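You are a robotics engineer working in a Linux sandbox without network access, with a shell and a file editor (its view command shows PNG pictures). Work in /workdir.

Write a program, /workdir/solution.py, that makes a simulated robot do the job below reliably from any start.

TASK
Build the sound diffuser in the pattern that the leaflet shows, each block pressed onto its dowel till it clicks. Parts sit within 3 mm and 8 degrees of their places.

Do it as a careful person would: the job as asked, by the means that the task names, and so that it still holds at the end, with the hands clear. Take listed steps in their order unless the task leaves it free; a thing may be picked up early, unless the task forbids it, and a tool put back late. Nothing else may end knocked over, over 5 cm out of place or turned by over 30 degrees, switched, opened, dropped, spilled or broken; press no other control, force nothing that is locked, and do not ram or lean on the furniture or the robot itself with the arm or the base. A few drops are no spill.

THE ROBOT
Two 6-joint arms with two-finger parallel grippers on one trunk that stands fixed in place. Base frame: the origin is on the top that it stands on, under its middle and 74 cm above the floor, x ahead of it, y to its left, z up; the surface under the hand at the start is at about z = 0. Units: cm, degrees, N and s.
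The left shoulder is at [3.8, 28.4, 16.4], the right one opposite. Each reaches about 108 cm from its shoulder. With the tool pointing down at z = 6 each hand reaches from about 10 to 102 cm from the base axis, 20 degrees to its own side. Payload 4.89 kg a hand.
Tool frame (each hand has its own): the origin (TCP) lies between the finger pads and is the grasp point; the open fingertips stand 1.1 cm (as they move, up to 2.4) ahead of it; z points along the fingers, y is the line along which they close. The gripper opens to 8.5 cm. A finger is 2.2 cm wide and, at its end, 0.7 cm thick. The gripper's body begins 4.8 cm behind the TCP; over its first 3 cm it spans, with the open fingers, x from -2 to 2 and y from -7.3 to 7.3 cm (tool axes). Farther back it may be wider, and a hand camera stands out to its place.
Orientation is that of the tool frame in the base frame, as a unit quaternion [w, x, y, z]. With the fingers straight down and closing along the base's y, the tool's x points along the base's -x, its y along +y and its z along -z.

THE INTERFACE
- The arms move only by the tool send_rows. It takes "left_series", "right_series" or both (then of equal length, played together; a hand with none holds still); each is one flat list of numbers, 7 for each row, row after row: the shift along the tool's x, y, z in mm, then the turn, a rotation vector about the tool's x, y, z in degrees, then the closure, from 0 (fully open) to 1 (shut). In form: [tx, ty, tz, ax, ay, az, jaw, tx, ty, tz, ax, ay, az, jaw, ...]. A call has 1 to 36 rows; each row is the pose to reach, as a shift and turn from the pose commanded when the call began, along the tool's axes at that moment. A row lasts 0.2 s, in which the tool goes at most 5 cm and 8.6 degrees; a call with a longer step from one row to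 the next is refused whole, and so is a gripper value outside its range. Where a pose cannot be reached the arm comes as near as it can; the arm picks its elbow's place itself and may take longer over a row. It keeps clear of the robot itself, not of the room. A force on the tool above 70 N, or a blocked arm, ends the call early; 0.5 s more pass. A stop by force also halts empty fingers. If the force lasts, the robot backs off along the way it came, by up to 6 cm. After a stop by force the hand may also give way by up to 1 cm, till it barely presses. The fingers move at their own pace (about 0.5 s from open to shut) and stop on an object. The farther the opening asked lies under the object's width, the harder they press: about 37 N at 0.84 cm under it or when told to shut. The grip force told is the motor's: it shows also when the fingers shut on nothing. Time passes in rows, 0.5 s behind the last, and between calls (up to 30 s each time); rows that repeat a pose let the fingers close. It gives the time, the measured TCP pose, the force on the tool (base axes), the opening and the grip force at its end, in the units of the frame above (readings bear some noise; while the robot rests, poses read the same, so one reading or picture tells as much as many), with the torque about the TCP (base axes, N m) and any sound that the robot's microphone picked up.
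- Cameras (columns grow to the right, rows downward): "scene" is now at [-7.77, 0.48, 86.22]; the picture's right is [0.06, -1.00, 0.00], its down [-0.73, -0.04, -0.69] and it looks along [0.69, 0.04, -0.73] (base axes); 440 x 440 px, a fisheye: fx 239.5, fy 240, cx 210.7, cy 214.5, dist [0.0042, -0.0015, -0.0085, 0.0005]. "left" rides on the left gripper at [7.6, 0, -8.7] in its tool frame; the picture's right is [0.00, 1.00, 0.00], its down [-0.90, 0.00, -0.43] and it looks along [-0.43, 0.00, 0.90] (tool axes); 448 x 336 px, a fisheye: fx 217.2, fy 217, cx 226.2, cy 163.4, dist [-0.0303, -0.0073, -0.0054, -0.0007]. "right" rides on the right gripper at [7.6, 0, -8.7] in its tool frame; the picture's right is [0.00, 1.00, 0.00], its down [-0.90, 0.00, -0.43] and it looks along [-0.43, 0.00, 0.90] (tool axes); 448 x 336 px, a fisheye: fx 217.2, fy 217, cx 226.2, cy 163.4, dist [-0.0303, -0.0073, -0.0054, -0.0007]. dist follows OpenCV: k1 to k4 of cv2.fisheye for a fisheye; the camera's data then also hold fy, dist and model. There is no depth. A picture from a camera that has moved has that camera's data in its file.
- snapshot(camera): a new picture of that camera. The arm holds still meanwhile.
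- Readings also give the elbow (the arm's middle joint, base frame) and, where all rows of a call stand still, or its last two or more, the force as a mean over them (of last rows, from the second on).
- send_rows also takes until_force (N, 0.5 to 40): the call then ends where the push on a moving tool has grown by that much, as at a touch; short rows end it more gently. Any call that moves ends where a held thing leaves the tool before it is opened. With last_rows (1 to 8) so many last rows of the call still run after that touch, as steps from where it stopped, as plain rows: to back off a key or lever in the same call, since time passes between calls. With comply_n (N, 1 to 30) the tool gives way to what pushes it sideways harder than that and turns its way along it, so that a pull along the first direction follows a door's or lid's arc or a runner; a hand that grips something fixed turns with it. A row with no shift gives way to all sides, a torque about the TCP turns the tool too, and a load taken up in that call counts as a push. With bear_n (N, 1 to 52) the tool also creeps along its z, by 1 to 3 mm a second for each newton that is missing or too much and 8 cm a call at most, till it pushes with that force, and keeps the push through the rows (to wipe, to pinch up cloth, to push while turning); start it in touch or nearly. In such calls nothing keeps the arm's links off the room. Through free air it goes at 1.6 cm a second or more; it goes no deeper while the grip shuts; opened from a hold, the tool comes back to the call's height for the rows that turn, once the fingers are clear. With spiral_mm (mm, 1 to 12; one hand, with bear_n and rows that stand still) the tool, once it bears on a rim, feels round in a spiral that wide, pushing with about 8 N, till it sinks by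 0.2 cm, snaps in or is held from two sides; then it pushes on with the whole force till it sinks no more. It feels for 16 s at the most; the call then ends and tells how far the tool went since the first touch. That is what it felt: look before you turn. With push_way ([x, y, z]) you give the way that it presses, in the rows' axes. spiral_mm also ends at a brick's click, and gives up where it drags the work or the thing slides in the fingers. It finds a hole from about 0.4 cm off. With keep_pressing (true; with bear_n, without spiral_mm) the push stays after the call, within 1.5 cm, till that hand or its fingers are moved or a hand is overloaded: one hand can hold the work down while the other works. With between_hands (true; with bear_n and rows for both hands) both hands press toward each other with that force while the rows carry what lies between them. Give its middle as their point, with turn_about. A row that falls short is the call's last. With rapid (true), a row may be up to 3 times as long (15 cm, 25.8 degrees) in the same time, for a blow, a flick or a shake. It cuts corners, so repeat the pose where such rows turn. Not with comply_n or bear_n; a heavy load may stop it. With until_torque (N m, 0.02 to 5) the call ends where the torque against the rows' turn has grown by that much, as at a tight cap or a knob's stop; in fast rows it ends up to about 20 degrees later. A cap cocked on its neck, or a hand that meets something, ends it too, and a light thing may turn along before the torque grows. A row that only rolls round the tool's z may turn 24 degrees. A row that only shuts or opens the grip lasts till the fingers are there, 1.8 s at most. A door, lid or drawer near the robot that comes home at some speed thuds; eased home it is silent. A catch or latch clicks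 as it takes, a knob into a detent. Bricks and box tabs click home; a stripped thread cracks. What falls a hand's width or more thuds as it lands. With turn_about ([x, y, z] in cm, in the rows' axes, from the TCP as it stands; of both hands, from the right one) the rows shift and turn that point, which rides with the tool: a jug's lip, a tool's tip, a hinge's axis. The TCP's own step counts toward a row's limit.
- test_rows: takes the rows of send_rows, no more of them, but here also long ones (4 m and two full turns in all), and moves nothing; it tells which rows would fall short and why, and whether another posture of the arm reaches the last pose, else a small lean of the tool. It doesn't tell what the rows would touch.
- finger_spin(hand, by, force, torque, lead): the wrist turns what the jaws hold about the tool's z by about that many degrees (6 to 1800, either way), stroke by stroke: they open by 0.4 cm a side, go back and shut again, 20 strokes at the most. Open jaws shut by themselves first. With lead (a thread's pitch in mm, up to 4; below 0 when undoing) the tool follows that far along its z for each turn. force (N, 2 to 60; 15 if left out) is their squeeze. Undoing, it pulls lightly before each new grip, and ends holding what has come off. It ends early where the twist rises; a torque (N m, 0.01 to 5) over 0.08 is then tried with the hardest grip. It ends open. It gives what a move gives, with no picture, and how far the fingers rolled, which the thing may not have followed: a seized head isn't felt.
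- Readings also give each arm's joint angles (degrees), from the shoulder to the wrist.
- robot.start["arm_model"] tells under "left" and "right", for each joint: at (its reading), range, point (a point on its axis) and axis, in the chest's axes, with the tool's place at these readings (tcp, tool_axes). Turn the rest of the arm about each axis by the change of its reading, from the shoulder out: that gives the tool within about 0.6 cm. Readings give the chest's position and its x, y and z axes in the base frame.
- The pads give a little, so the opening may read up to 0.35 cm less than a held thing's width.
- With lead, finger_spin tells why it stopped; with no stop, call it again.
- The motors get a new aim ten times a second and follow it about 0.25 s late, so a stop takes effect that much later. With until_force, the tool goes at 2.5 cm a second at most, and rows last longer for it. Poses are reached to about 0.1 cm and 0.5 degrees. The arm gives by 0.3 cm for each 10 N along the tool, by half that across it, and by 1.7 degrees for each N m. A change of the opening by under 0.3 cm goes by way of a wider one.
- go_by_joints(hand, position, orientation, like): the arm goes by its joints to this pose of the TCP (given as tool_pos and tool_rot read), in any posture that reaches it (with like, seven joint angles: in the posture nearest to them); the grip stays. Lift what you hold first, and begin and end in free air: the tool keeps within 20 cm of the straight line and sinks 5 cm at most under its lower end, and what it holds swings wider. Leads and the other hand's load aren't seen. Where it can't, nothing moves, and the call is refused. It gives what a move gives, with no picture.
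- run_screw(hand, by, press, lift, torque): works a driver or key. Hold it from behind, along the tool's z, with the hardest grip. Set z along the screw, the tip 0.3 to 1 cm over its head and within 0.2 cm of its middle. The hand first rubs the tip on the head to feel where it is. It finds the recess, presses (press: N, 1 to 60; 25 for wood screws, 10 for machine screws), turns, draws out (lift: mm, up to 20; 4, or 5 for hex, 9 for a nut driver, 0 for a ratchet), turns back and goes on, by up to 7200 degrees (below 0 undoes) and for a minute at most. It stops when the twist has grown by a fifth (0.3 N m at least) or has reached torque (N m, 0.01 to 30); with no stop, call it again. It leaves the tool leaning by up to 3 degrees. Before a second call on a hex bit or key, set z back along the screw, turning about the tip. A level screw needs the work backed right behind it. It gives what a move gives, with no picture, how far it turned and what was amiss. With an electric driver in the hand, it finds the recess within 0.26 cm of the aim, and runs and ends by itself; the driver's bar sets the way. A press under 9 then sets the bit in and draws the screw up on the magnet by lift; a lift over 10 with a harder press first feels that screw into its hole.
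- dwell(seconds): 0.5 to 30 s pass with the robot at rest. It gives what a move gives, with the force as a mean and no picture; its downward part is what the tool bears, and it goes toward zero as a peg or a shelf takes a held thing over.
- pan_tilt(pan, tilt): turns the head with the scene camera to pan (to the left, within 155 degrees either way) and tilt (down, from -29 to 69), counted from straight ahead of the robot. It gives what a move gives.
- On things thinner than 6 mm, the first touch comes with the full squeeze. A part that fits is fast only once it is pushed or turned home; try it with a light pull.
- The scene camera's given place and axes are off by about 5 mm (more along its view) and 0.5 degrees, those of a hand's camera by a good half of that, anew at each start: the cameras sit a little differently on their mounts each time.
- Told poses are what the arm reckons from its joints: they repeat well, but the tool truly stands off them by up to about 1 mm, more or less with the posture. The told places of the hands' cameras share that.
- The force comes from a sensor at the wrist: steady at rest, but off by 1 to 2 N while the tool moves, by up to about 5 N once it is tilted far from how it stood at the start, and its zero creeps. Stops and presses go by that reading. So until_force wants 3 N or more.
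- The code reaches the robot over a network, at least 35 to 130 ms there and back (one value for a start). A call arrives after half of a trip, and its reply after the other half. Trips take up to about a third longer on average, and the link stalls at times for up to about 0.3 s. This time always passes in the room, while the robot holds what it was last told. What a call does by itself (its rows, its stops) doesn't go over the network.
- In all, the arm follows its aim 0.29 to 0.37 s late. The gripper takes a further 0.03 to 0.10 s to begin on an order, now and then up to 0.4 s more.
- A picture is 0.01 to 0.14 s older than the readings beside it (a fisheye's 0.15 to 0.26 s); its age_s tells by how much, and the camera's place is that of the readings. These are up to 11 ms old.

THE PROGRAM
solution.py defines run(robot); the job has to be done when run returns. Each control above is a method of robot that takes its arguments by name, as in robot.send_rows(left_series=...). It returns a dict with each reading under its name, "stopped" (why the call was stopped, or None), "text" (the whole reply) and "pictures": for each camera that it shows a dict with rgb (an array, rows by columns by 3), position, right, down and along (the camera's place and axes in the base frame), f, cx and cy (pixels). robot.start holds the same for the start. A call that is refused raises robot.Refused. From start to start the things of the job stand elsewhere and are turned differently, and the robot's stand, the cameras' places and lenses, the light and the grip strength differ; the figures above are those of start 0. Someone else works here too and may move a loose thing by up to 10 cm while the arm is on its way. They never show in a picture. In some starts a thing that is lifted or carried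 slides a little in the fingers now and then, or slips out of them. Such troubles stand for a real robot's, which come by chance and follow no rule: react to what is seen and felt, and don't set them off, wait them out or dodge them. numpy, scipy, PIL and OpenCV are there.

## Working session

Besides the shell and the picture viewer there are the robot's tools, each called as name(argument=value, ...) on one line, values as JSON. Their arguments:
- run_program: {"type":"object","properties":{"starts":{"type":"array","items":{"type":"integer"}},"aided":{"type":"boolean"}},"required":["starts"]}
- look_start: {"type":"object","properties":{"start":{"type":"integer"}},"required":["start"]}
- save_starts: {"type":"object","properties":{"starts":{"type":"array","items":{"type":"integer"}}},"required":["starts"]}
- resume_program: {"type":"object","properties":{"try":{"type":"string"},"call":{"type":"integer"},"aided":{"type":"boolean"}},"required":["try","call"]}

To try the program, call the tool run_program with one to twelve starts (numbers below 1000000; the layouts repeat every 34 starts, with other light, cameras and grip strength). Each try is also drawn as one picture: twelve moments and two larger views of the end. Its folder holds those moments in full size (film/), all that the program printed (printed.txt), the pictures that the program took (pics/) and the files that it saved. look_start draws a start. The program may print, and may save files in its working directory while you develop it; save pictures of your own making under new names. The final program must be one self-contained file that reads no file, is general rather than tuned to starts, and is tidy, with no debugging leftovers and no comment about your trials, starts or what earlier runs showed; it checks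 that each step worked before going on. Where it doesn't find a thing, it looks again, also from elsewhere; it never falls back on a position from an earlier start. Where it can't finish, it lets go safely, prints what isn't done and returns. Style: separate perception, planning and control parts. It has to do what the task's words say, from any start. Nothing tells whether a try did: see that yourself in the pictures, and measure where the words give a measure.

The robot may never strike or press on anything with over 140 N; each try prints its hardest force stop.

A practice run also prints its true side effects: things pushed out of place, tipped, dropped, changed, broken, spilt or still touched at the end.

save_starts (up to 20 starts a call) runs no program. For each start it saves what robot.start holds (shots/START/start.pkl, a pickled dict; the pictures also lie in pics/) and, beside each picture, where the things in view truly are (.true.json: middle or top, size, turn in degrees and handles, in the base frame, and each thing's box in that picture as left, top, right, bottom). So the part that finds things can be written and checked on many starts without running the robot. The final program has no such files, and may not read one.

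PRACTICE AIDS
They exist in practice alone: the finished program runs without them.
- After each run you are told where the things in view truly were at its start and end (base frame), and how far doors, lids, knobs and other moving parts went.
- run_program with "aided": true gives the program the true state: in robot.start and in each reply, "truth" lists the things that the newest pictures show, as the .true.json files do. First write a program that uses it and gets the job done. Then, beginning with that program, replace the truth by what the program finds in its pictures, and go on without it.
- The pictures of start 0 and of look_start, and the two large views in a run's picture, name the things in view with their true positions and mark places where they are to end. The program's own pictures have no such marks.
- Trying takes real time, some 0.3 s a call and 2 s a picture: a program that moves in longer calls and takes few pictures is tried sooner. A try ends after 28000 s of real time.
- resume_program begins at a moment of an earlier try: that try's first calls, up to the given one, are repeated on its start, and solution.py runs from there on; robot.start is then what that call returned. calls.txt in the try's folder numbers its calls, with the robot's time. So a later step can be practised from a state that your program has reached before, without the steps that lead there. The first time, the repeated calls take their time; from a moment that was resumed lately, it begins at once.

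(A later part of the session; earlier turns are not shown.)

run_program(starts=[171,172,173,175,176,177,178,179,180,181,182,183])

```text
start 171: the program ran to its end; ended at 755 s after 371 calls; force stops 0; side effects: none; picture: runs/038_start171/film.png
truly, at the start (base frame, cm): diffuser frame middle [23.7, -7.4, 1.6], turned 41.0 degrees; diffuser block middle [32.6, 26.9, 2.6], turned 60.0 degrees; diffuser block middle [37.8, -35.2, 2.6], turned 1.0 degrees; diffuser block middle [26.9, 38.3, 2.1], turned -3.0 degrees; diffuser block middle [17.1, -47.3, 3.9], turned 153.0 degrees; diffuser block middle [40.1, 27.2, 5.1], turned 56.0 degrees; diffuser block middle [12.1, -30.4, 2.3], turned 59.0 degrees; diffuser block middle [26.6, 19.7, 5.1], turned -175.0 degrees; diffuser block middle [29.5, -27.0, 3.9], turned 31.0 degrees; diffuser block middle [45.4, 2.5, 2.3], turned 3.0 degrees; diffuser block middle [42.6, -27.2, 6.4], turned 131.0 degrees; diffuser block middle [19.5, 14.0, 6.4], turned -95.0 degrees; diffuser block middle [44.6, -39.7, 6.4], turned 125.0 degrees; diffuser leaflet middle [62.5, -10.6, 13.3], turned -91.0 degrees; block board middle [33.5, 22.5, 0.6], turned -90.0 degrees; block board middle [32.9, -38.8, 0.6], turned -92.0 degrees
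truly, at the end (base frame, cm): diffuser frame middle [23.6, -7.6, 1.6], turned 41.0 degrees; diffuser block middle [22.3, -16.9, 3.5], turned 41.0 degrees; diffuser block middle [23.3, -3.7, 3.5], turned 131.0 degrees; diffuser block middle [22.8, -10.3, 3.5], turned -139.0 degrees; diffuser block middle [29.5, -10.8, 4.8], turned -49.0 degrees; diffuser block middle [25.9, -13.8, 6.0], turned 41.0 degrees; diffuser block middle [26.4, -7.2, 6.0], turned -49.0 degrees; diffuser block middle [26.9, -0.6, 6.0], turned -49.0 degrees; diffuser block middle [30.0, -4.2, 4.8], turned 41.0 degrees; diffuser block middle [16.2, -9.8, 4.8], turned -49.0 degrees; diffuser block middle [19.8, -6.7, 7.3], turned -139.0 degrees; diffuser block middle [19.3, -13.4, 7.3], turned 131.0 degrees; diffuser block middle [33.0, -7.7, 7.3], turned 131.0 degrees
truly, parts that move: film viewer take-up reel turns from 0 (shut) to 360 (open) degrees: 0 at the start, 0 to 0 on the way, 0 at the end

start 172: the program ran to its end; ended at 952 s after 474 calls; force stops 0; side effects: none; picture: runs/038_start172/film.png
truly, at the start (base frame, cm): diffuser frame middle [34.1, -6.8, 1.6], turned 0.0 degrees; diffuser block middle [47.6, 26.1, 2.6], turned -78.0 degrees; diffuser block middle [53.3, -44.5, 1.5], turned 17.0 degrees; diffuser block middle [41.9, 10.9, 2.6], turned -50.0 degrees; diffuser block middle [14.7, -56.4, 2.3], turned 48.0 degrees; diffuser block middle [32.0, 23.6, 5.1], turned 178.0 degrees; diffuser block middle [27.4, -26.1, 5.1], turned 5.0 degrees; diffuser block middle [28.1, 3.5, 3.5], turned 179.0 degrees; diffuser block middle [31.3, -49.5, 3.9], turned -90.0 degrees; diffuser block middle [16.8, 6.4, 3.3], turned -14.0 degrees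; diffuser block middle [20.2, -37.1, 6.4], turned -175.0 degrees; diffuser block middle [42.5, 36.0, 6.4], turned -6.0 degrees; diffuser block middle [44.8, -51.9, 6.4], turned -121.0 degrees; diffuser leaflet middle [61.4, -9.9, 13.3], turned -88.0 degrees; block board middle [33.5, -38.5, 0.6], turned -90.0 degrees; block board middle [33.5, 22.5, 0.6], turned -90.0 degrees
truly, at the end (base frame, cm): diffuser frame middle [34.0, -6.8, 1.6], turned 0.0 degrees; diffuser block middle [31.6, -8.4, 3.5], turned -90.0 degrees; diffuser block middle [26.9, -13.1, 3.5], turned 90.0 degrees; diffuser block middle [36.3, -3.7, 3.5], turned 0.0 degrees; diffuser block middle [26.9, -3.7, 4.8], turned 0.0 degrees; diffuser block middle [31.6, -13.1, 6.0], turned 90.0 degrees; diffuser block middle [41.0, -3.7, 6.0], turned 90.0 degrees; diffuser block middle [36.3, -8.4, 6.0], turned -180.0 degrees; diffuser block middle [36.3, -13.1, 4.8], turned -180.0 degrees; diffuser block middle [41.0, -8.4, 4.8], turned -90.0 degrees; diffuser block middle [41.0, -13.1, 7.3], turned -90.0 degrees; diffuser block middle [31.6, -3.7, 7.3], turned 90.0 degrees; diffuser block middle [26.9, -8.4, 7.3], turned 0.0 degrees
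truly, parts that move: film viewer take-up reel turns from 0 (shut) to 360 (open) degrees: 0 at the start, 0 to 0 on the way, 0 at the end; gear table second top drawer slides from 0 (shut) to 400 (open) mm: 0 at the start, 0 to 0 on the way, 0 at the end

start 173: the program ran to its end; ended at 778 s after 386 calls; force stops 0; side effects: none; picture: runs/038_start173/film.png
truly, at the start (base frame, cm): diffuser frame middle [33.3, -2.5, 1.6], turned -109.0 degrees; diffuser block middle [56.5, 35.8, 1.5], turned -2.0 degrees; diffuser block middle [23.2, -20.7, 2.6], turned -16.0 degrees; diffuser block middle [44.1, 17.2, 2.6], turned -35.0 degrees; diffuser block middle [56.7, -36.5, 3.3], turned -159.0 degrees; diffuser block middle [39.7, 30.7, 5.1], turned -111.0 degrees; diffuser block middle [29.7, -54.0, 2.3], turned 170.0 degrees; diffuser block middle [46.6, 40.8, 5.1], turned -162.0 degrees; diffuser block middle [28.2, -33.3, 3.9], turned 12.0 degrees; diffuser block middle [29.8, 44.1, 3.3], turned -109.0 degrees; diffuser block middle [40.2, -19.9, 6.4], turned 161.0 degrees; diffuser block middle [19.4, 35.7, 5.3], turned 103.0 degrees; diffuser block middle [50.8, -55.3, 2.3], turned -68.0 degrees; diffuser leaflet middle [67.6, -3.3, 13.3], turned -90.0 degrees; block board middle [38.5, 27.5, 0.6], turned -90.0 degrees; block board middle [38.5, -33.5, 0.6], turned -90.0 degrees
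truly, at the end (base frame, cm): diffuser frame middle [33.2, -2.6, 1.6], turned -109.0 degrees; diffuser block middle [29.6, 6.1, 3.5], turned 71.0 degrees; diffuser block middle [35.4, -5.8, 3.5], turned -19.0 degrees; diffuser block middle [32.5, 0.1, 3.5], turned -19.0 degrees; diffuser block middle [38.5, 3.1, 4.8], turned -109.0 degrees; diffuser block middle [33.9, -10.3, 6.0], turned -109.0 degrees; diffuser block middle [31.0, -4.3, 6.0], turned 161.0 degrees; diffuser block middle [28.0, 1.7, 6.0], turned 161.0 degrees; diffuser block middle [29.4, -8.8, 4.8], turned -19.0 degrees; diffuser block middle [26.5, -2.8, 4.8], turned 71.0 degrees; diffuser block middle [36.9, -1.4, 7.3], turned 161.0 degrees; diffuser block middle [34.0, 4.6, 7.3], turned 71.0 degrees; diffuser block middle [25.0, -7.2, 7.3], turned 71.0 degrees
truly, parts that move: film viewer take-up reel turns from 0 (shut) to 360 (open) degrees: 0 at the start, 0 to 0 on the way, 0 at the end

start 175: the program ran to its end; ended at 609 s after 304 calls; force stops 0; side effects: none; picture: runs/038_start175/film.png
truly, at the start (base frame, cm): diffuser frame middle [38.1, -4.4, 1.6], turned -86.0 degrees; diffuser block middle [20.9, 18.5, 2.3], turned 125.0 degrees; diffuser block middle [38.5, -40.1, 2.6], turned 163.0 degrees; diffuser block middle [37.5, 11.7, 2.2], turned -160.0 degrees; diffuser block middle [18.7, -28.0, 2.8], turned -111.0 degrees; diffuser block middle [26.6, 32.4, 5.1], turned -47.0 degrees; diffuser block middle [56.4, -40.8, 4.0], turned -1.0 degrees; diffuser block middle [40.5, 28.3, 5.1], turned -43.0 degrees; diffuser block middle [29.0, -20.9, 3.9], turned -30.0 degrees; diffuser block middle [38.2, 36.9, 3.9], turned 147.0 degrees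; diffuser block middle [22.6, -6.8, 5.3], turned -39.0 degrees; diffuser block middle [49.7, 17.9, 6.4], turned 174.0 degrees; diffuser block middle [32.6, -30.2, 6.4], turned -157.0 degrees; diffuser leaflet middle [65.8, -8.3, 13.3], turned -92.0 degrees; block board middle [38.5, -33.5, 0.6], turned -90.0 degrees; block board middle [37.8, 27.1, 0.6], turned -90.0 degrees
truly, at the end (base frame, cm): diffuser frame middle [38.0, -4.6, 1.6], turned -86.0 degrees; diffuser block middle [36.2, -2.4, 3.5], turned 94.0 degrees; diffuser block middle [31.2, 2.0, 3.5], turned -86.0 degrees; diffuser block middle [41.3, -6.7, 3.5], turned -176.0 degrees; diffuser block middle [36.9, -11.8, 4.8], turned -86.0 degrees; diffuser block middle [36.6, -7.1, 6.0], turned -175.0 degrees; diffuser block middle [41.6, -11.4, 6.0], turned 4.0 degrees; diffuser block middle [31.6, -2.7, 6.0], turned 4.0 degrees; diffuser block middle [40.6, 2.7, 4.8], turned 5.0 degrees; diffuser block middle [31.9, -7.4, 4.8], turned -86.0 degrees; diffuser block middle [40.9, -2.0, 7.3], turned -86.0 degrees; diffuser block middle [32.2, -12.1, 7.3], turned 94.0 degrees; diffuser block middle [35.9, 2.3, 7.3], turned -86.0 degrees
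truly, parts that move: film viewer take-up reel turns from 0 (shut) to 360 (open) degrees: 0 at the start, 0 to 0 on the way, 0 at the end

start 176: the program ran to its end; ended at 794 s after 399 calls; force stops 0; side effects: none; picture: runs/038_start176/film.png
truly, at the start (base frame, cm): diffuser frame middle [28.0, -3.4, 1.6], turned -164.0 degrees; diffuser block middle [30.2, 15.2, 2.6], turned -100.0 degrees; diffuser block middle [46.8, -8.0, 1.5], turned -113.0 degrees; diffuser block middle [43.1, 14.7, 2.6], turned 4.0 degrees; diffuser block middle [35.7, -21.3, 3.9], turned -178.0 degrees; diffuser block middle [26.4, 38.6, 5.1], turned 81.0 degrees; diffuser block middle [16.2, -29.6, 2.3], turned -73.0 degrees; diffuser block middle [37.0, 49.3, 2.3], turned -66.0 degrees; diffuser block middle [42.9, -29.7, 3.9], turned 41.0 degrees; diffuser block middle [51.3, 42.7, 3.6], turned 149.0 degrees; diffuser block middle [60.6, -31.9, 2.3], turned 1.0 degrees; diffuser block middle [27.8, 26.0, 6.4], turned 73.0 degrees; diffuser block middle [18.8, -35.3, 5.3], turned -77.0 degrees; block board middle [38.5, -33.5, 0.6], turned -90.0 degrees; diffuser leaflet middle [67.3, -3.0, 13.3], turned -93.0 degrees; block board middle [38.5, 27.5, 0.6], turned -90.0 degrees
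truly, at the end (base frame, cm): diffuser frame middle [27.9, -3.5, 1.6], turned -163.0 degrees; diffuser block middle [29.7, -1.3, 3.5], turned -163.0 degrees; diffuser block middle [26.6, -7.1, 3.5], turned -163.0 degrees; diffuser block middle [32.9, 4.6, 3.5], turned 17.0 degrees; diffuser block middle [20.7, -4.0, 4.8], turned -164.0 degrees; diffuser block middle [28.4, 3.2, 6.0], turned -73.0 degrees; diffuser block middle [25.2, -2.6, 6.0], turned 107.0 degrees; diffuser block middle [22.1, -8.5, 6.0], turned -73.0 degrees; diffuser block middle [35.6, -4.4, 4.8], turned 106.0 degrees; diffuser block middle [23.9, 1.9, 4.8], turned -163.0 degrees; diffuser block middle [31.1, -5.8, 7.3], turned 107.0 degrees; diffuser block middle [34.2, 0.1, 7.3], turned 17.0 degrees; diffuser block middle [19.4, 0.5, 7.3], turned -73.0 degrees
truly, parts that move: film viewer take-up reel turns from 0 (shut) to 360 (open) degrees: 0 at the start, 0 to 0 on the way, 0 at the end

start 177: the program ran to its end; ended at 819 s after 419 calls; force stops 0; side effects: none; picture: runs/038_start177/film.png
truly, at the start (base frame, cm): diffuser frame middle [39.2, -3.8, 1.6], turned -89.0 degrees; diffuser block middle [31.6, 20.4, 2.6], turned -12.0 degrees; diffuser block middle [24.4, -38.6, 2.6], turned -176.0 degrees; diffuser block middle [45.1, 11.3, 2.0], turned -96.0 degrees; diffuser block middle [50.3, -46.7, 3.9], turned 115.0 degrees; diffuser block middle [23.5, 9.7, 2.8], turned 152.0 degrees; diffuser block middle [60.1, -27.4, 2.3], turned -72.0 degrees; diffuser block middle [35.7, 31.4, 5.1], turned 122.0 degrees; diffuser block middle [35.3, -45.2, 3.9], turned 51.0 degrees; diffuser block middle [45.9, 30.7, 3.9], turned 84.0 degrees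; diffuser block middle [31.8, -16.2, 4.5], turned -89.0 degrees; diffuser block middle [54.6, 49.7, 2.3], turned -32.0 degrees; diffuser block middle [44.3, -27.5, 6.4], turned 157.0 degrees; diffuser leaflet middle [65.7, 2.0, 13.3], turned -92.0 degrees; block board middle [38.5, -33.5, 0.6], turned -90.0 degrees; block board middle [38.3, 27.6, 0.6], turned -91.0 degrees
truly, at the end (base frame, cm): diffuser frame middle [39.0, -3.8, 1.6], turned -89.0 degrees; diffuser block middle [32.6, 3.1, 3.5], turned -89.0 degrees; diffuser block middle [37.3, -1.5, 3.5], turned -89.0 degrees; diffuser block middle [42.1, -6.2, 3.5], turned -89.0 degrees; diffuser block middle [42.0, 3.2, 4.8], turned 91.0 degrees; diffuser block middle [42.2, -10.8, 6.0], turned 91.0 degrees; diffuser block middle [37.4, -6.2, 6.0], turned -179.0 degrees; diffuser block middle [32.6, -1.6, 6.0], turned -180.0 degrees; diffuser block middle [32.7, -6.3, 4.8], turned -179.0 degrees; diffuser block middle [37.5, -10.9, 4.8], turned 1.0 degrees; diffuser block middle [42.0, -1.5, 7.3], turned 1.0 degrees; diffuser block middle [37.3, 3.2, 7.3], turned 1.0 degrees; diffuser block middle [32.8, -11.0, 7.3], turned -179.0 degrees
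truly, parts that move: film viewer take-up reel turns from 0 (shut) to 360 (open) degrees: 0 at the start, 0 to 0 on the way, 0 at the end; gear table second top drawer slides from 0 (shut) to 400 (open) mm: 0 at the start, 0 to 0 on the way, 0 at the end

start 178: the program ran to its end; ended at 582 s after 290 calls; force stops 0; side effects: none; picture: runs/038_start178/film.png
truly, at the start (base frame, cm): diffuser frame middle [37.8, 1.3, 1.6], turned 100.0 degrees; diffuser block middle [57.0, 40.9, 1.5], turned 5.0 degrees; diffuser block middle [27.5, -15.8, 2.6], turned -131.0 degrees; diffuser block middle [21.5, -1.1, 1.5], turned -21.0 degrees; diffuser block middle [19.1, -34.5, 2.8], turned -113.0 degrees; diffuser block middle [37.2, 30.7, 5.1], turned -150.0 degrees; diffuser block middle [20.2, -7.7, 4.0], turned 96.0 degrees; diffuser block middle [35.6, 22.3, 5.1], turned -105.0 degrees; diffuser block middle [29.8, -44.0, 3.5], turned 53.0 degrees; diffuser block middle [47.4, 45.9, 3.9], turned 20.0 degrees; diffuser block middle [48.6, -36.1, 6.4], turned -158.0 degrees; diffuser block middle [46.3, 24.2, 6.4], turned 47.0 degrees; diffuser block middle [28.9, -34.0, 6.4], turned 21.0 degrees; block board middle [38.5, -28.5, 0.6], turned -90.0 degrees; diffuser leaflet middle [66.3, -1.1, 13.3], turned -89.0 degrees; block board middle [38.5, 32.5, 0.6], turned -90.0 degrees
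truly, at the end (base frame, cm): diffuser frame middle [37.5, 1.4, 1.6], turned 100.0 degrees; diffuser block middle [34.0, 3.2, 3.5], turned -171.0 degrees; diffuser block middle [44.9, -4.5, 3.5], turned -170.0 degrees; diffuser block middle [39.4, -0.7, 3.5], turned -80.0 degrees; diffuser block middle [37.8, 8.6, 4.8], turned 99.0 degrees; diffuser block middle [44.1, 0.1, 6.0], turned -170.0 degrees; diffuser block middle [38.6, 4.0, 6.0], turned 99.0 degrees; diffuser block middle [33.2, 7.8, 6.0], turned -170.0 degrees; diffuser block middle [35.6, -6.1, 4.8], turned 100.0 degrees; diffuser block middle [43.3, 4.7, 4.8], turned 10.0 degrees; diffuser block middle [34.8, -1.5, 7.3], turned -80.0 degrees; diffuser block middle [42.5, 9.4, 7.3], turned 100.0 degrees; diffuser block middle [40.2, -5.3, 7.3], turned -80.0 degrees
truly, parts that move: film viewer take-up reel turns from 0 (shut) to 360 (open) degrees: 0 at the start, 0 to 0 on the way, 0 at the end

start 179: the program ran to its end; ended at 750 s after 372 calls; force stops 0; side effects: none; picture: runs/038_start179/film.png
truly, at the start (base frame, cm): diffuser frame middle [37.4, -2.5, 1.6], turned -92.0 degrees; diffuser block middle [42.7, 44.0, 2.1], turned 167.0 degrees; diffuser block middle [38.5, -18.6, 2.4], turned 30.0 degrees; diffuser block middle [19.4, 38.3, 2.1], turned -40.0 degrees; diffuser block middle [32.8, 38.3, 5.1], turned 176.0 degrees; diffuser block middle [31.4, -53.5, 2.3], turned -67.0 degrees; diffuser block middle [21.8, -5.2, 4.0], turned 142.0 degrees; diffuser block middle [19.9, -24.3, 3.2], turned -70.0 degrees; diffuser block middle [28.5, 25.0, 3.9], turned 48.0 degrees; diffuser block middle [47.9, -42.2, 6.4], turned 147.0 degrees; diffuser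 block middle [44.0, 28.9, 6.4], turned 150.0 degrees; diffuser block middle [61.6, -29.6, 2.3], turned 1.0 degrees; diffuser leaflet middle [66.7, 7.7, 13.3], turned -92.0 degrees; block board middle [36.3, 29.0, 0.6], turned -100.0 degrees; block board middle [38.5, -33.5, 0.6], turned -90.0 degrees
truly, at the end (base frame, cm): diffuser frame middle [37.2, -2.4, 1.6], turned -92.0 degrees; diffuser block middle [31.2, 4.8, 3.5], turned 178.0 degrees; diffuser block middle [40.3, -4.9, 3.5], turned -92.0 degrees; diffuser block middle [35.7, 0.0, 3.5], turned -92.0 degrees; diffuser block middle [35.4, -9.4, 4.8], turned 178.0 degrees; diffuser block middle [40.1, -9.6, 6.0], turned 88.0 degrees; diffuser block middle [35.6, -4.7, 6.0], turned 88.0 degrees; diffuser block middle [31.0, 0.1, 6.0], turned 178.0 degrees; diffuser block middle [30.9, -4.6, 4.8], turned -92.0 degrees; diffuser block middle [40.6, 4.5, 4.8], turned -1.0 degrees; diffuser block middle [40.4, -0.2, 7.3], turned 178.0 degrees; diffuser block middle [35.9, 4.7, 7.3], turned 178.0 degrees; diffuser block middle [30.7, -9.3, 7.3], turned -2.0 degrees
truly, parts that move: film viewer take-up reel turns from 0 (shut) to 360 (open) degrees: 0 at the start, 0 to 0 on the way, 0 at the end

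start 180: the program ran to its end; ended at 692 s after 359 calls; force stops 0; side effects: none; picture: runs/038_start180/film.png
truly, at the start (base frame, cm): diffuser frame middle [41.3, 7.0, 1.6], turned -78.0 degrees; diffuser block middle [27.8, 32.4, 2.6], turned 116.0 degrees; diffuser block middle [32.2, -37.0, 2.4], turned -138.0 degrees; diffuser block middle [21.5, 17.9, 1.5], turned -101.0 degrees; diffuser block middle [37.5, -15.2, 3.9], turned -53.0 degrees; diffuser block middle [55.5, 32.0, 4.1], turned -104.0 degrees; diffuser block middle [28.3, -20.5, 5.1], turned 108.0 degrees; diffuser block middle [45.5, 25.1, 5.1], turned 80.0 degrees; diffuser block middle [28.2, -11.5, 3.9], turned 39.0 degrees; diffuser block middle [37.2, 39.8, 3.9], turned 180.0 degrees; diffuser block middle [36.7, -22.9, 6.4], turned 179.0 degrees; diffuser block middle [37.5, 26.2, 6.4], turned 50.0 degrees; diffuser block middle [51.5, -31.1, 6.4], turned -110.0 degrees; diffuser leaflet middle [67.8, 16.6, 13.3], turned -90.0 degrees; block board middle [36.9, -22.1, 0.6], turned -90.0 degrees; block board middle [35.9, 39.0, 0.6], turned -98.0 degrees
truly, at the end (base frame, cm): diffuser frame middle [41.1, 7.0, 1.6], turned -79.0 degrees; diffuser block middle [39.1, 9.0, 3.5], turned 101.0 degrees; diffuser block middle [44.7, 5.3, 3.5], turned 11.0 degrees; diffuser block middle [33.6, 12.6, 3.5], turned 11.0 degrees; diffuser block middle [35.4, 3.4, 4.8], turned 11.0 degrees; diffuser block middle [40.1, 4.4, 6.0], turned -169.0 degrees; diffuser block middle [34.5, 8.0, 6.0], turned -169.0 degrees; diffuser block middle [45.6, 0.7, 6.0], turned 101.0 degrees; diffuser block middle [41.0, -0.3, 4.8], turned -168.0 degrees; diffuser block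 middle [42.8, 14.5, 4.8], turned -168.0 degrees; diffuser block middle [43.7, 9.9, 7.3], turned -168.0 degrees; diffuser block middle [38.2, 13.6, 7.3], turned 11.0 degrees; diffuser block middle [36.4, -1.2, 7.3], turned -169.0 degrees
truly, parts that move: film viewer take-up reel turns from 0 (shut) to 360 (open) degrees: 0 at the start, 0 to 0 on the way, 0 at the end

start 181: the program ran to its end; ended at 654 s after 334 calls; force stops 0; side effects: none; picture: runs/038_start181/film.png
truly, at the start (base frame, cm): diffuser frame middle [37.8, 7.7, 1.6], turned -26.0 degrees; diffuser block middle [32.9, 51.9, 2.6], turned -48.0 degrees; diffuser block middle [18.5, -30.4, 1.5], turned -64.0 degrees; diffuser block middle [54.6, 34.1, 2.1], turned -9.0 degrees; diffuser block middle [36.9, -17.6, 3.9], turned -5.0 degrees; diffuser block middle [45.8, -27.4, 5.1], turned 92.0 degrees; diffuser block middle [37.1, -24.8, 3.9], turned -136.0 degrees; diffuser block middle [28.1, 42.7, 3.9], turned 23.0 degrees; diffuser block middle [20.7, -10.9, 5.3], turned 90.0 degrees; diffuser block middle [37.4, 41.3, 6.4], turned 129.0 degrees; diffuser block middle [49.4, -14.4, 6.4], turned -67.0 degrees; diffuser leaflet middle [66.5, 7.3, 13.3], turned -93.0 degrees; block board middle [37.6, 41.1, 0.6], turned -93.0 degrees; block board middle [38.5, -23.5, 0.6], turned -90.0 degrees
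truly, at the end (base frame, cm): diffuser frame middle [37.7, 7.7, 1.6], turned -26.0 degrees; diffuser block middle [34.9, 7.3, 3.5], turned -116.0 degrees; diffuser block middle [28.6, 5.2, 3.5], turned -26.0 degrees; diffuser block middle [41.2, 9.4, 3.5], turned -26.0 degrees; diffuser block middle [32.7, 13.6, 4.8], turned 64.0 degrees; diffuser block middle [45.4, 7.3, 6.0], turned -116.0 degrees; diffuser block middle [32.8, 3.1, 6.0], turned 154.0 degrees; diffuser block middle [39.1, 5.2, 6.0], turned -26.0 degrees; diffuser block middle [37.0, 1.0, 4.8], turned -116.0 degrees; diffuser block middle [43.3, 3.1, 4.8], turned -26.0 degrees; diffuser block middle [30.7, 9.4, 7.3], turned -116.0 degrees; diffuser block middle [37.0, 11.5, 7.3], turned 154.0 degrees; diffuser block middle [41.2, -1.1, 7.3], turned -116.0 degrees
truly, parts that move: film viewer take-up reel turns from 0 (shut) to 360 (open) degrees: 0 at the start, 0 to 0 on the way, 0 at the end

start 182: the program ran to its end; ended at 662 s after 335 calls; force stops 0; side effects: none; picture: runs/038_start182/film.png
truly, at the start (base frame, cm): diffuser frame middle [36.6, -4.4, 1.6], turned -174.0 degrees; diffuser block middle [13.6, 10.7, 1.5], turned 41.0 degrees; diffuser block middle [45.6, -43.4, 2.6], turned 0.0 degrees; diffuser block middle [24.6, 43.5, 2.1], turned -4.0 degrees; diffuser block middle [30.1, -35.0, 3.9], turned 115.0 degrees; diffuser block middle [21.8, 10.8, 4.6], turned 137.0 degrees; diffuser block middle [33.1, -50.7, 2.3], turned 128.0 degrees; diffuser block middle [36.7, 35.1, 5.1], turned 82.0 degrees; diffuser block middle [18.4, -32.3, 3.9], turned 99.0 degrees; diffuser block middle [25.1, 35.0, 3.9], turned 100.0 degrees; diffuser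 block middle [22.8, -21.1, 6.4], turned -138.0 degrees; diffuser block middle [51.8, 26.2, 5.3], turned -1.0 degrees; diffuser block middle [42.0, -22.4, 6.4], turned 124.0 degrees; diffuser leaflet middle [61.4, -1.2, 13.3], turned -92.0 degrees; block board middle [33.5, 27.5, 0.6], turned -90.0 degrees; block board middle [32.0, -31.8, 0.6], turned -87.0 degrees
truly, at the end (base frame, cm): diffuser frame middle [36.6, -4.5, 1.6], turned -174.0 degrees; diffuser block middle [42.9, 2.6, 3.5], turned 6.0 degrees; diffuser block middle [34.6, -7.8, 3.5], turned -83.0 degrees; diffuser block middle [38.8, -2.6, 3.5], turned 6.0 degrees; diffuser block middle [33.6, 1.5, 4.8], turned -173.0 degrees; diffuser block middle [30.0, -8.3, 6.0], turned 97.0 degrees; diffuser block middle [34.1, -3.2, 6.0], turned -84.0 degrees; diffuser block middle [38.3, 2.0, 6.0], turned 6.0 degrees; diffuser block middle [44.0, -6.8, 4.8], turned -174.0 degrees; diffuser block middle [29.4, -3.7, 4.8], turned -174.0 degrees; diffuser block middle [43.5, -2.1, 7.3], turned -84.0 degrees; diffuser block middle [28.9, 1.0, 7.3], turned -174.0 degrees; diffuser block middle [39.3, -7.3, 7.3], turned -174.0 degrees
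truly, parts that move: film viewer take-up reel turns from 0 (shut) to 360 (open) degrees: 0 at the start, 0 to 0 on the way, 0 at the end

start 183: the program ran to its end; ended at 778 s after 393 calls; force stops 0; side effects: none; picture: runs/038_start183/film.png
truly, at the start (base frame, cm): diffuser frame middle [32.9, 4.1, 1.6], turned 169.0 degrees; diffuser block middle [57.3, 40.4, 1.5], turned 169.0 degrees; diffuser block middle [57.4, -24.1, 1.5], turned -158.0 degrees; diffuser block middle [38.2, 22.6, 2.6], turned 131.0 degrees; diffuser block middle [28.4, -37.5, 3.9], turned -104.0 degrees; diffuser block middle [45.0, 29.2, 5.1], turned -134.0 degrees; diffuser block middle [49.1, -43.3, 2.3], turned -161.0 degrees; diffuser block middle [47.2, 52.3, 2.3], turned -95.0 degrees; diffuser block middle [49.7, -3.8, 2.8], turned -169.0 degrees; diffuser block middle [22.9, 40.2, 3.9], turned 160.0 degrees; diffuser block middle [37.9, -34.7, 6.4], turned -175.0 degrees; diffuser block middle [23.0, 25.6, 6.4], turned -122.0 degrees; diffuser block middle [47.9, -19.4, 6.4], turned -153.0 degrees; diffuser leaflet middle [68.1, 5.0, 13.3], turned -90.0 degrees; block board middle [34.3, 36.6, 0.6], turned -105.0 degrees; block board middle [37.5, -24.6, 0.6], turned -87.0 degrees
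truly, at the end (base frame, cm): diffuser frame middle [32.9, 4.0, 1.6], turned 169.0 degrees; diffuser block middle [30.0, 1.4, 3.5], turned -11.0 degrees; diffuser block middle [40.9, 8.9, 3.5], turned 170.0 degrees; diffuser block middle [35.5, 5.1, 3.5], turned 79.0 degrees; diffuser block middle [39.2, -0.4, 4.8], turned -101.0 degrees; diffuser block middle [25.3, 2.3, 6.0], turned -101.0 degrees; diffuser block middle [30.8, 6.0, 6.0], turned 170.0 degrees; diffuser block middle [36.3, 9.7, 6.0], turned -11.0 degrees; diffuser block middle [26.2, 6.9, 4.8], turned -11.0 degrees; diffuser block middle [31.7, 10.6, 4.8], turned 79.0 degrees; diffuser block middle [40.1, 4.2, 7.3], turned -101.0 degrees; diffuser block middle [34.6, 0.5, 7.3], turned 169.0 degrees; diffuser block middle [27.1, 11.5, 7.3], turned -101.0 degrees; film viewer take-up reel middle [31.2, -67.9, 26.0], turned to 0.0 degrees (shut 0.0, open 360.0)
truly, parts that move: film viewer take-up reel turns from 0 (shut) to 360 (open) degrees: 0 at the start, 0 to 0 on the way, 0 at the end
```

```bash
cd /workdir; grep -H -B3 -A8 " pop$" runs/038*/log.txt | cut -c1-220; ./sm 038 140 12
```

```text
runs/038_start177/log.txt-[687 p86]   frame (array([ 0.09, -0.01]), 0.02) 0.96
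runs/038_start177/log.txt-[701 p86]   send r 12 p [42.01, -1.39, 11.92] F [0.0, -0.6, 1.0] w 4.52  17 (right hand): F by a snap
runs/038_start177/log.txt-[701 p86]   ERR r black [-0.11 -0.    0.03] spirals 0 pitch 1
runs/038_start177/log.txt:[703 p86]   send r  p [42.01, -1.39, 11.91] F [-0.8, -0.7, 0.4] w 5.6  pop
runs/038_start177/log.txt-[703 p86] PRINT The block at (0, 1) has popped off its catch.
runs/038_start177/log.txt-[707 p86]   send r 18 p [42.02, -1.39, 11.94] F [-1.2, -0.5, 1.3] w 4.52  8 (right hand): F by as snap
runs/038_start177/log.txt-[712 p86] PLACED (0, 1) black 11
runs/038_start177/log.txt-[712 p86] pick ('left', 'black[54.46 49.67  2.25] t90 s0.98', 7.4, 'tilt', 45, 'pitch', 45) 0.1s
runs/038_start177/log.txt-[720 p87] look_at [51.38 44.7   2.25] 19 1 of 1
runs/038_start177/log.txt-[720 p87]   hole black 1 0.32 t 90
runs/038_start177/log.txt-[720 p87] tracked black[54.47 49.67  2.25] t90 s0.98 True 8
runs/038_start177/log.txt-[720 p87] pick ('left', 'black[54.47 49.67  2.25] t90 s0.98', 7.4, 'tilt', 0, 'pitch', 90) 0.2s
--
runs/038_start183/log.txt-[177 p38]   frame (array([-0.03,  0.05]), 0.18) 0.98
runs/038_start183/log.txt-[185 p38]   send r 12 p [35.65, 5.14, 5.25] F [-0.1, 0.1, 1.1] w 4.48  17 (right hand): F by a snap
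runs/038_start183/log.txt-[185 p38]   ERR r cream [-0.   -0.01 -0.02] spirals 0 pitch 1
runs/038_start183/log.txt:[187 p38]   send r  p [35.65, 5.14, 5.25] F [0.3, 0.2, 0.4] w 5.64  pop
runs/038_start183/log.txt-[187 p38] PRINT The block at (1, 1) has popped off its catch.
runs/038_start183/log.txt-[189 p38]   send r  p [35.64, 5.13, 5.27] F [-3.0, -0.2, 0.6] w 4.52  snap
runs/038_start183/log.txt-[191 p38]   SHORT r [35.65  5.14  4.35] [35.7, 5.11, 4.97] [44.2, 21.2, 0.0, 112.3, 134.2, 90.8, 54.5] t: 191.3
runs/038_start183/log.txt-left_tool_pos: [46.6, 39.01, 57.01]
runs/038_start183/log.txt-left_tool_rot: [0.001, -0.13, 0.992, 0.0]
runs/038_start183/log.txt-left_ft_force: [-0.2, 0.2, 0.5]
runs/038_start183/log.txt-left_ft_torque: [-0.04, 0.01, 0.01]
runs/038_start183/log.txt-left_grip_width: 8.48
== 038_start171
[755 p83] END placed 12 calls 290 real 1035 cpu 34
== 038_start172
[479 p64] SHORT l [16.12 -54.9 3.61] [16.43, -54.48, 3.87] [64.4, 71.7, 0.0, 45.5, 147.9, 38.6, 127.4] t: 478.9
[480 p64] SHORT l [16.12 -54.9 3.61] [16.44, -54.48, 3.87] [64.4, 71.7, 0.0, 45.5, 148.0, 38.6, 127.4] t: 480.0
[482 p64] SHORT l [20.09 -50.49 7.32] [20.46, -50.07, 7.64] [60.5, 63.0, 0.0, 56.9, 146.1, 36.7, 121.8] t: 481.6
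[483 p64] LOSE orange[14.58 -56.61 2.25] t90 s0.89
[483 p64] the orange block wasn't grasped
[525 p69] SHORT l [16.25 -54.77 3.61] [16.87, -54.07, 4.2] [64.0, 70.9, 0.0, 47.1, 149.1, 38.4, 127.7] t: 525.0
[526 p69] SHORT l [16.25 -54.77 3.61] [16.87, -54.07, 4.2] [64.0, 70.9, 0.0, 47.1, 149.2, 38.4, 127.7] t: 526.1
[528 p69] SHORT l [20.19 -50.33 7.32] [20.78, -49.65, 7.89] [60.1, 62.4, 0.0, 58.2, 147.6, 36.4, 122.4] t: 527.8
[529 p69] LOSE orange[14.72 -56.49 2.25] t90 s1.00
[529 p69] the orange block wasn't grasped
[952 p105] END placed 12 calls 371 real 1205 cpu 42
== 038_start173
[228 p39] SHORT l [46.58 38.99 57.03] [46.66, 39.45, 56.7] [-15.8, -5.0, 0.0, 60.5, 55.1, 89.6, -0.7] t: 228.3
[574 p67] SHORT r [36.81 24.63 23.84] [36.2, 24.55, 23.9] [52.6, 26.5, 0.0, 76.2, 112.7, 82.9, -28.4] t: 573.9
[576 p67] SHORT r [19.79 33.56 16.66] [19.05, 33.31, 16.77] [67.3, 32.8, 0.0, 78.2, 123.4, 81.4, -34.3] t: 575.9
[655 p75] LOSE black[50.87 -55.31 2.25] t90 s0.97
[655 p75] the black block isn't where it was
[778 p88] END placed 12 calls 300 real 987 cpu 32
== 038_start175
[609 p67] END placed 12 calls 239 real 768 cpu 27
== 038_start176
[311 p46] LOSE orange[51.27 42.59 3.61] t20 s0.86
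[311 p46] the orange block wasn't grasped
[794 p88] END placed 12 calls 313 real 1028 cpu 33
== 038_start177
[492 p63] SHORT l [47.26 38.36 56.25] [46.73, 38.28, 56.36] [-13.9, -5.6, 0.0, 61.9, 56.8, 90.1, -2.3] t: 492.2
[493 p63] SHORT l [46.55 38.98 57.01] [46.04, 38.91, 57.12] [-15.1, -5.9, 0.0, 60.7, 55.2, 90.0, 0.2] t: 493.3
[512 p65] The blue block has slipped out of the right hand.
[703 p86] The block at (0, 1) has popped off its catch.
[818 p96] END placed 12 calls 325 real 1032 cpu 36
== 038_start178
[582 p66] END placed 12 calls 226 real 759 cpu 27
== 038_start179
[144 p35] FINDFRAME [35.78 -2.46] -91.6
[144 p35] the frame wasn't where it had been
[750 p83] END placed 12 calls 291 real 1028 cpu 31
== 038_start180
[574 p68] The black block has slipped out of the left hand.
[692 p81] END placed 12 calls 280 real 880 cpu 31
== 038_start181
[381 p52] SHORT r [19.35 45.43 7.55] [19.87, 45.02, 8.63] [63.9, 54.0, 0.0, 56.5, 119.5, 59.2, -72.9] t: 380.8
[382 p52] SHORT r [19.35 45.43 7.55] [19.87, 45.02, 8.62] [63.9, 54.0, 0.0, 56.5, 119.5, 59.1, -72.9] t: 381.9
[384 p52] SHORT r [22.15 43. 13.49] [22.71, 42.55, 14.59] [61.3, 48.6, 0.0, 57.3, 113.3, 58.8, -75.9] t: 383.6
[385 p52] LOSE blue[18.32 46.31 4.] t0 s1.02
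[385 p52] the blue block wasn't grasped
[654 p76] END placed 12 calls 260 real 903 cpu 30
== 038_start182
[230 p40] SHORT r [18.9 -32.33 6.85] [19.35, -32.23, 8.36] [-7.7, -42.5, 0.0, 152.7, 96.2, 94.6, 162.5] t: 230.2
[231 p40] SHORT r [18.9 -32.33 6.85] [19.35, -32.23, 8.36] [-7.7, -42.5, 0.0, 152.7, 96.2, 94.6, 162.5] t: 231.2
[233 p40] SHORT r [20.68 -32. 13.61] [21.09, -31.91, 15.13] [-6.0, -41.8, 0.0, 142.2, 86.1, 94.3, 164.1] t: 232.9
[233 p40] the right hand didn't arrive: None
[662 p74] END placed 12 calls 263 real 838 cpu 27
== 038_start183
[136 p32] The cream block has slipped out of the left hand.
[187 p38] The block at (1, 1) has popped off its catch.
[191 p38] SHORT r [35.65 5.14 4.35] [35.7, 5.11, 4.97] [44.2, 21.2, 0.0, 112.3, 134.2, 90.8, 54.5] t: 191.3
[288 p45] LOSE orange[49.74 -3.94 2.75] t0 s0.95
[288 p45] the orange block wasn't grasped
[778 p89] END placed 12 calls 306 real 1047 cpu 37
```

```bash
cd /workdir; cat mk.sh dev.sh sm; wc -l parts/*
```

```text
cat parts/p0_head.py parts/p1_geometry.py parts/p2_robot.py parts/p3_world.py parts/p4a_views.py parts/p4b_finders.py $(ls parts/p5*.py parts/p6*.py parts/p7*.py 2>/dev/null) > core.py
sh mk.sh; cat core.py dev_tail.py > solution.py; python3 -m py_compile solution.py
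#!/bin/bash
for d in runs/$1_start*; do s=${d#runs/}; echo "== $s"; ./lg $s | grep -v "held thing left\|All twelve" | grep -E "PRINT|CRASH|END|LOSE|FINDFRAME|NO SEAT|Error|File|SHORT" | sed 's/PRINT //; s/Trying again: //' | awk '{k=$0; sub(/^\[[^]]*\] /,"",k); if (k!=p) print; p=k}' | cut -c1-${2:-150} | tail -${3:-12}; done
    17 parts/p0_head.py
   151 parts/p1_geometry.py
   146 parts/p2_robot.py
   112 parts/p3_world.py
   317 parts/p4a_views.py
   383 parts/p4b_finders.py
   551 parts/p5_planning.py
   180 parts/p6_control.py
   553 parts/p7_task.py
  2410 total
```

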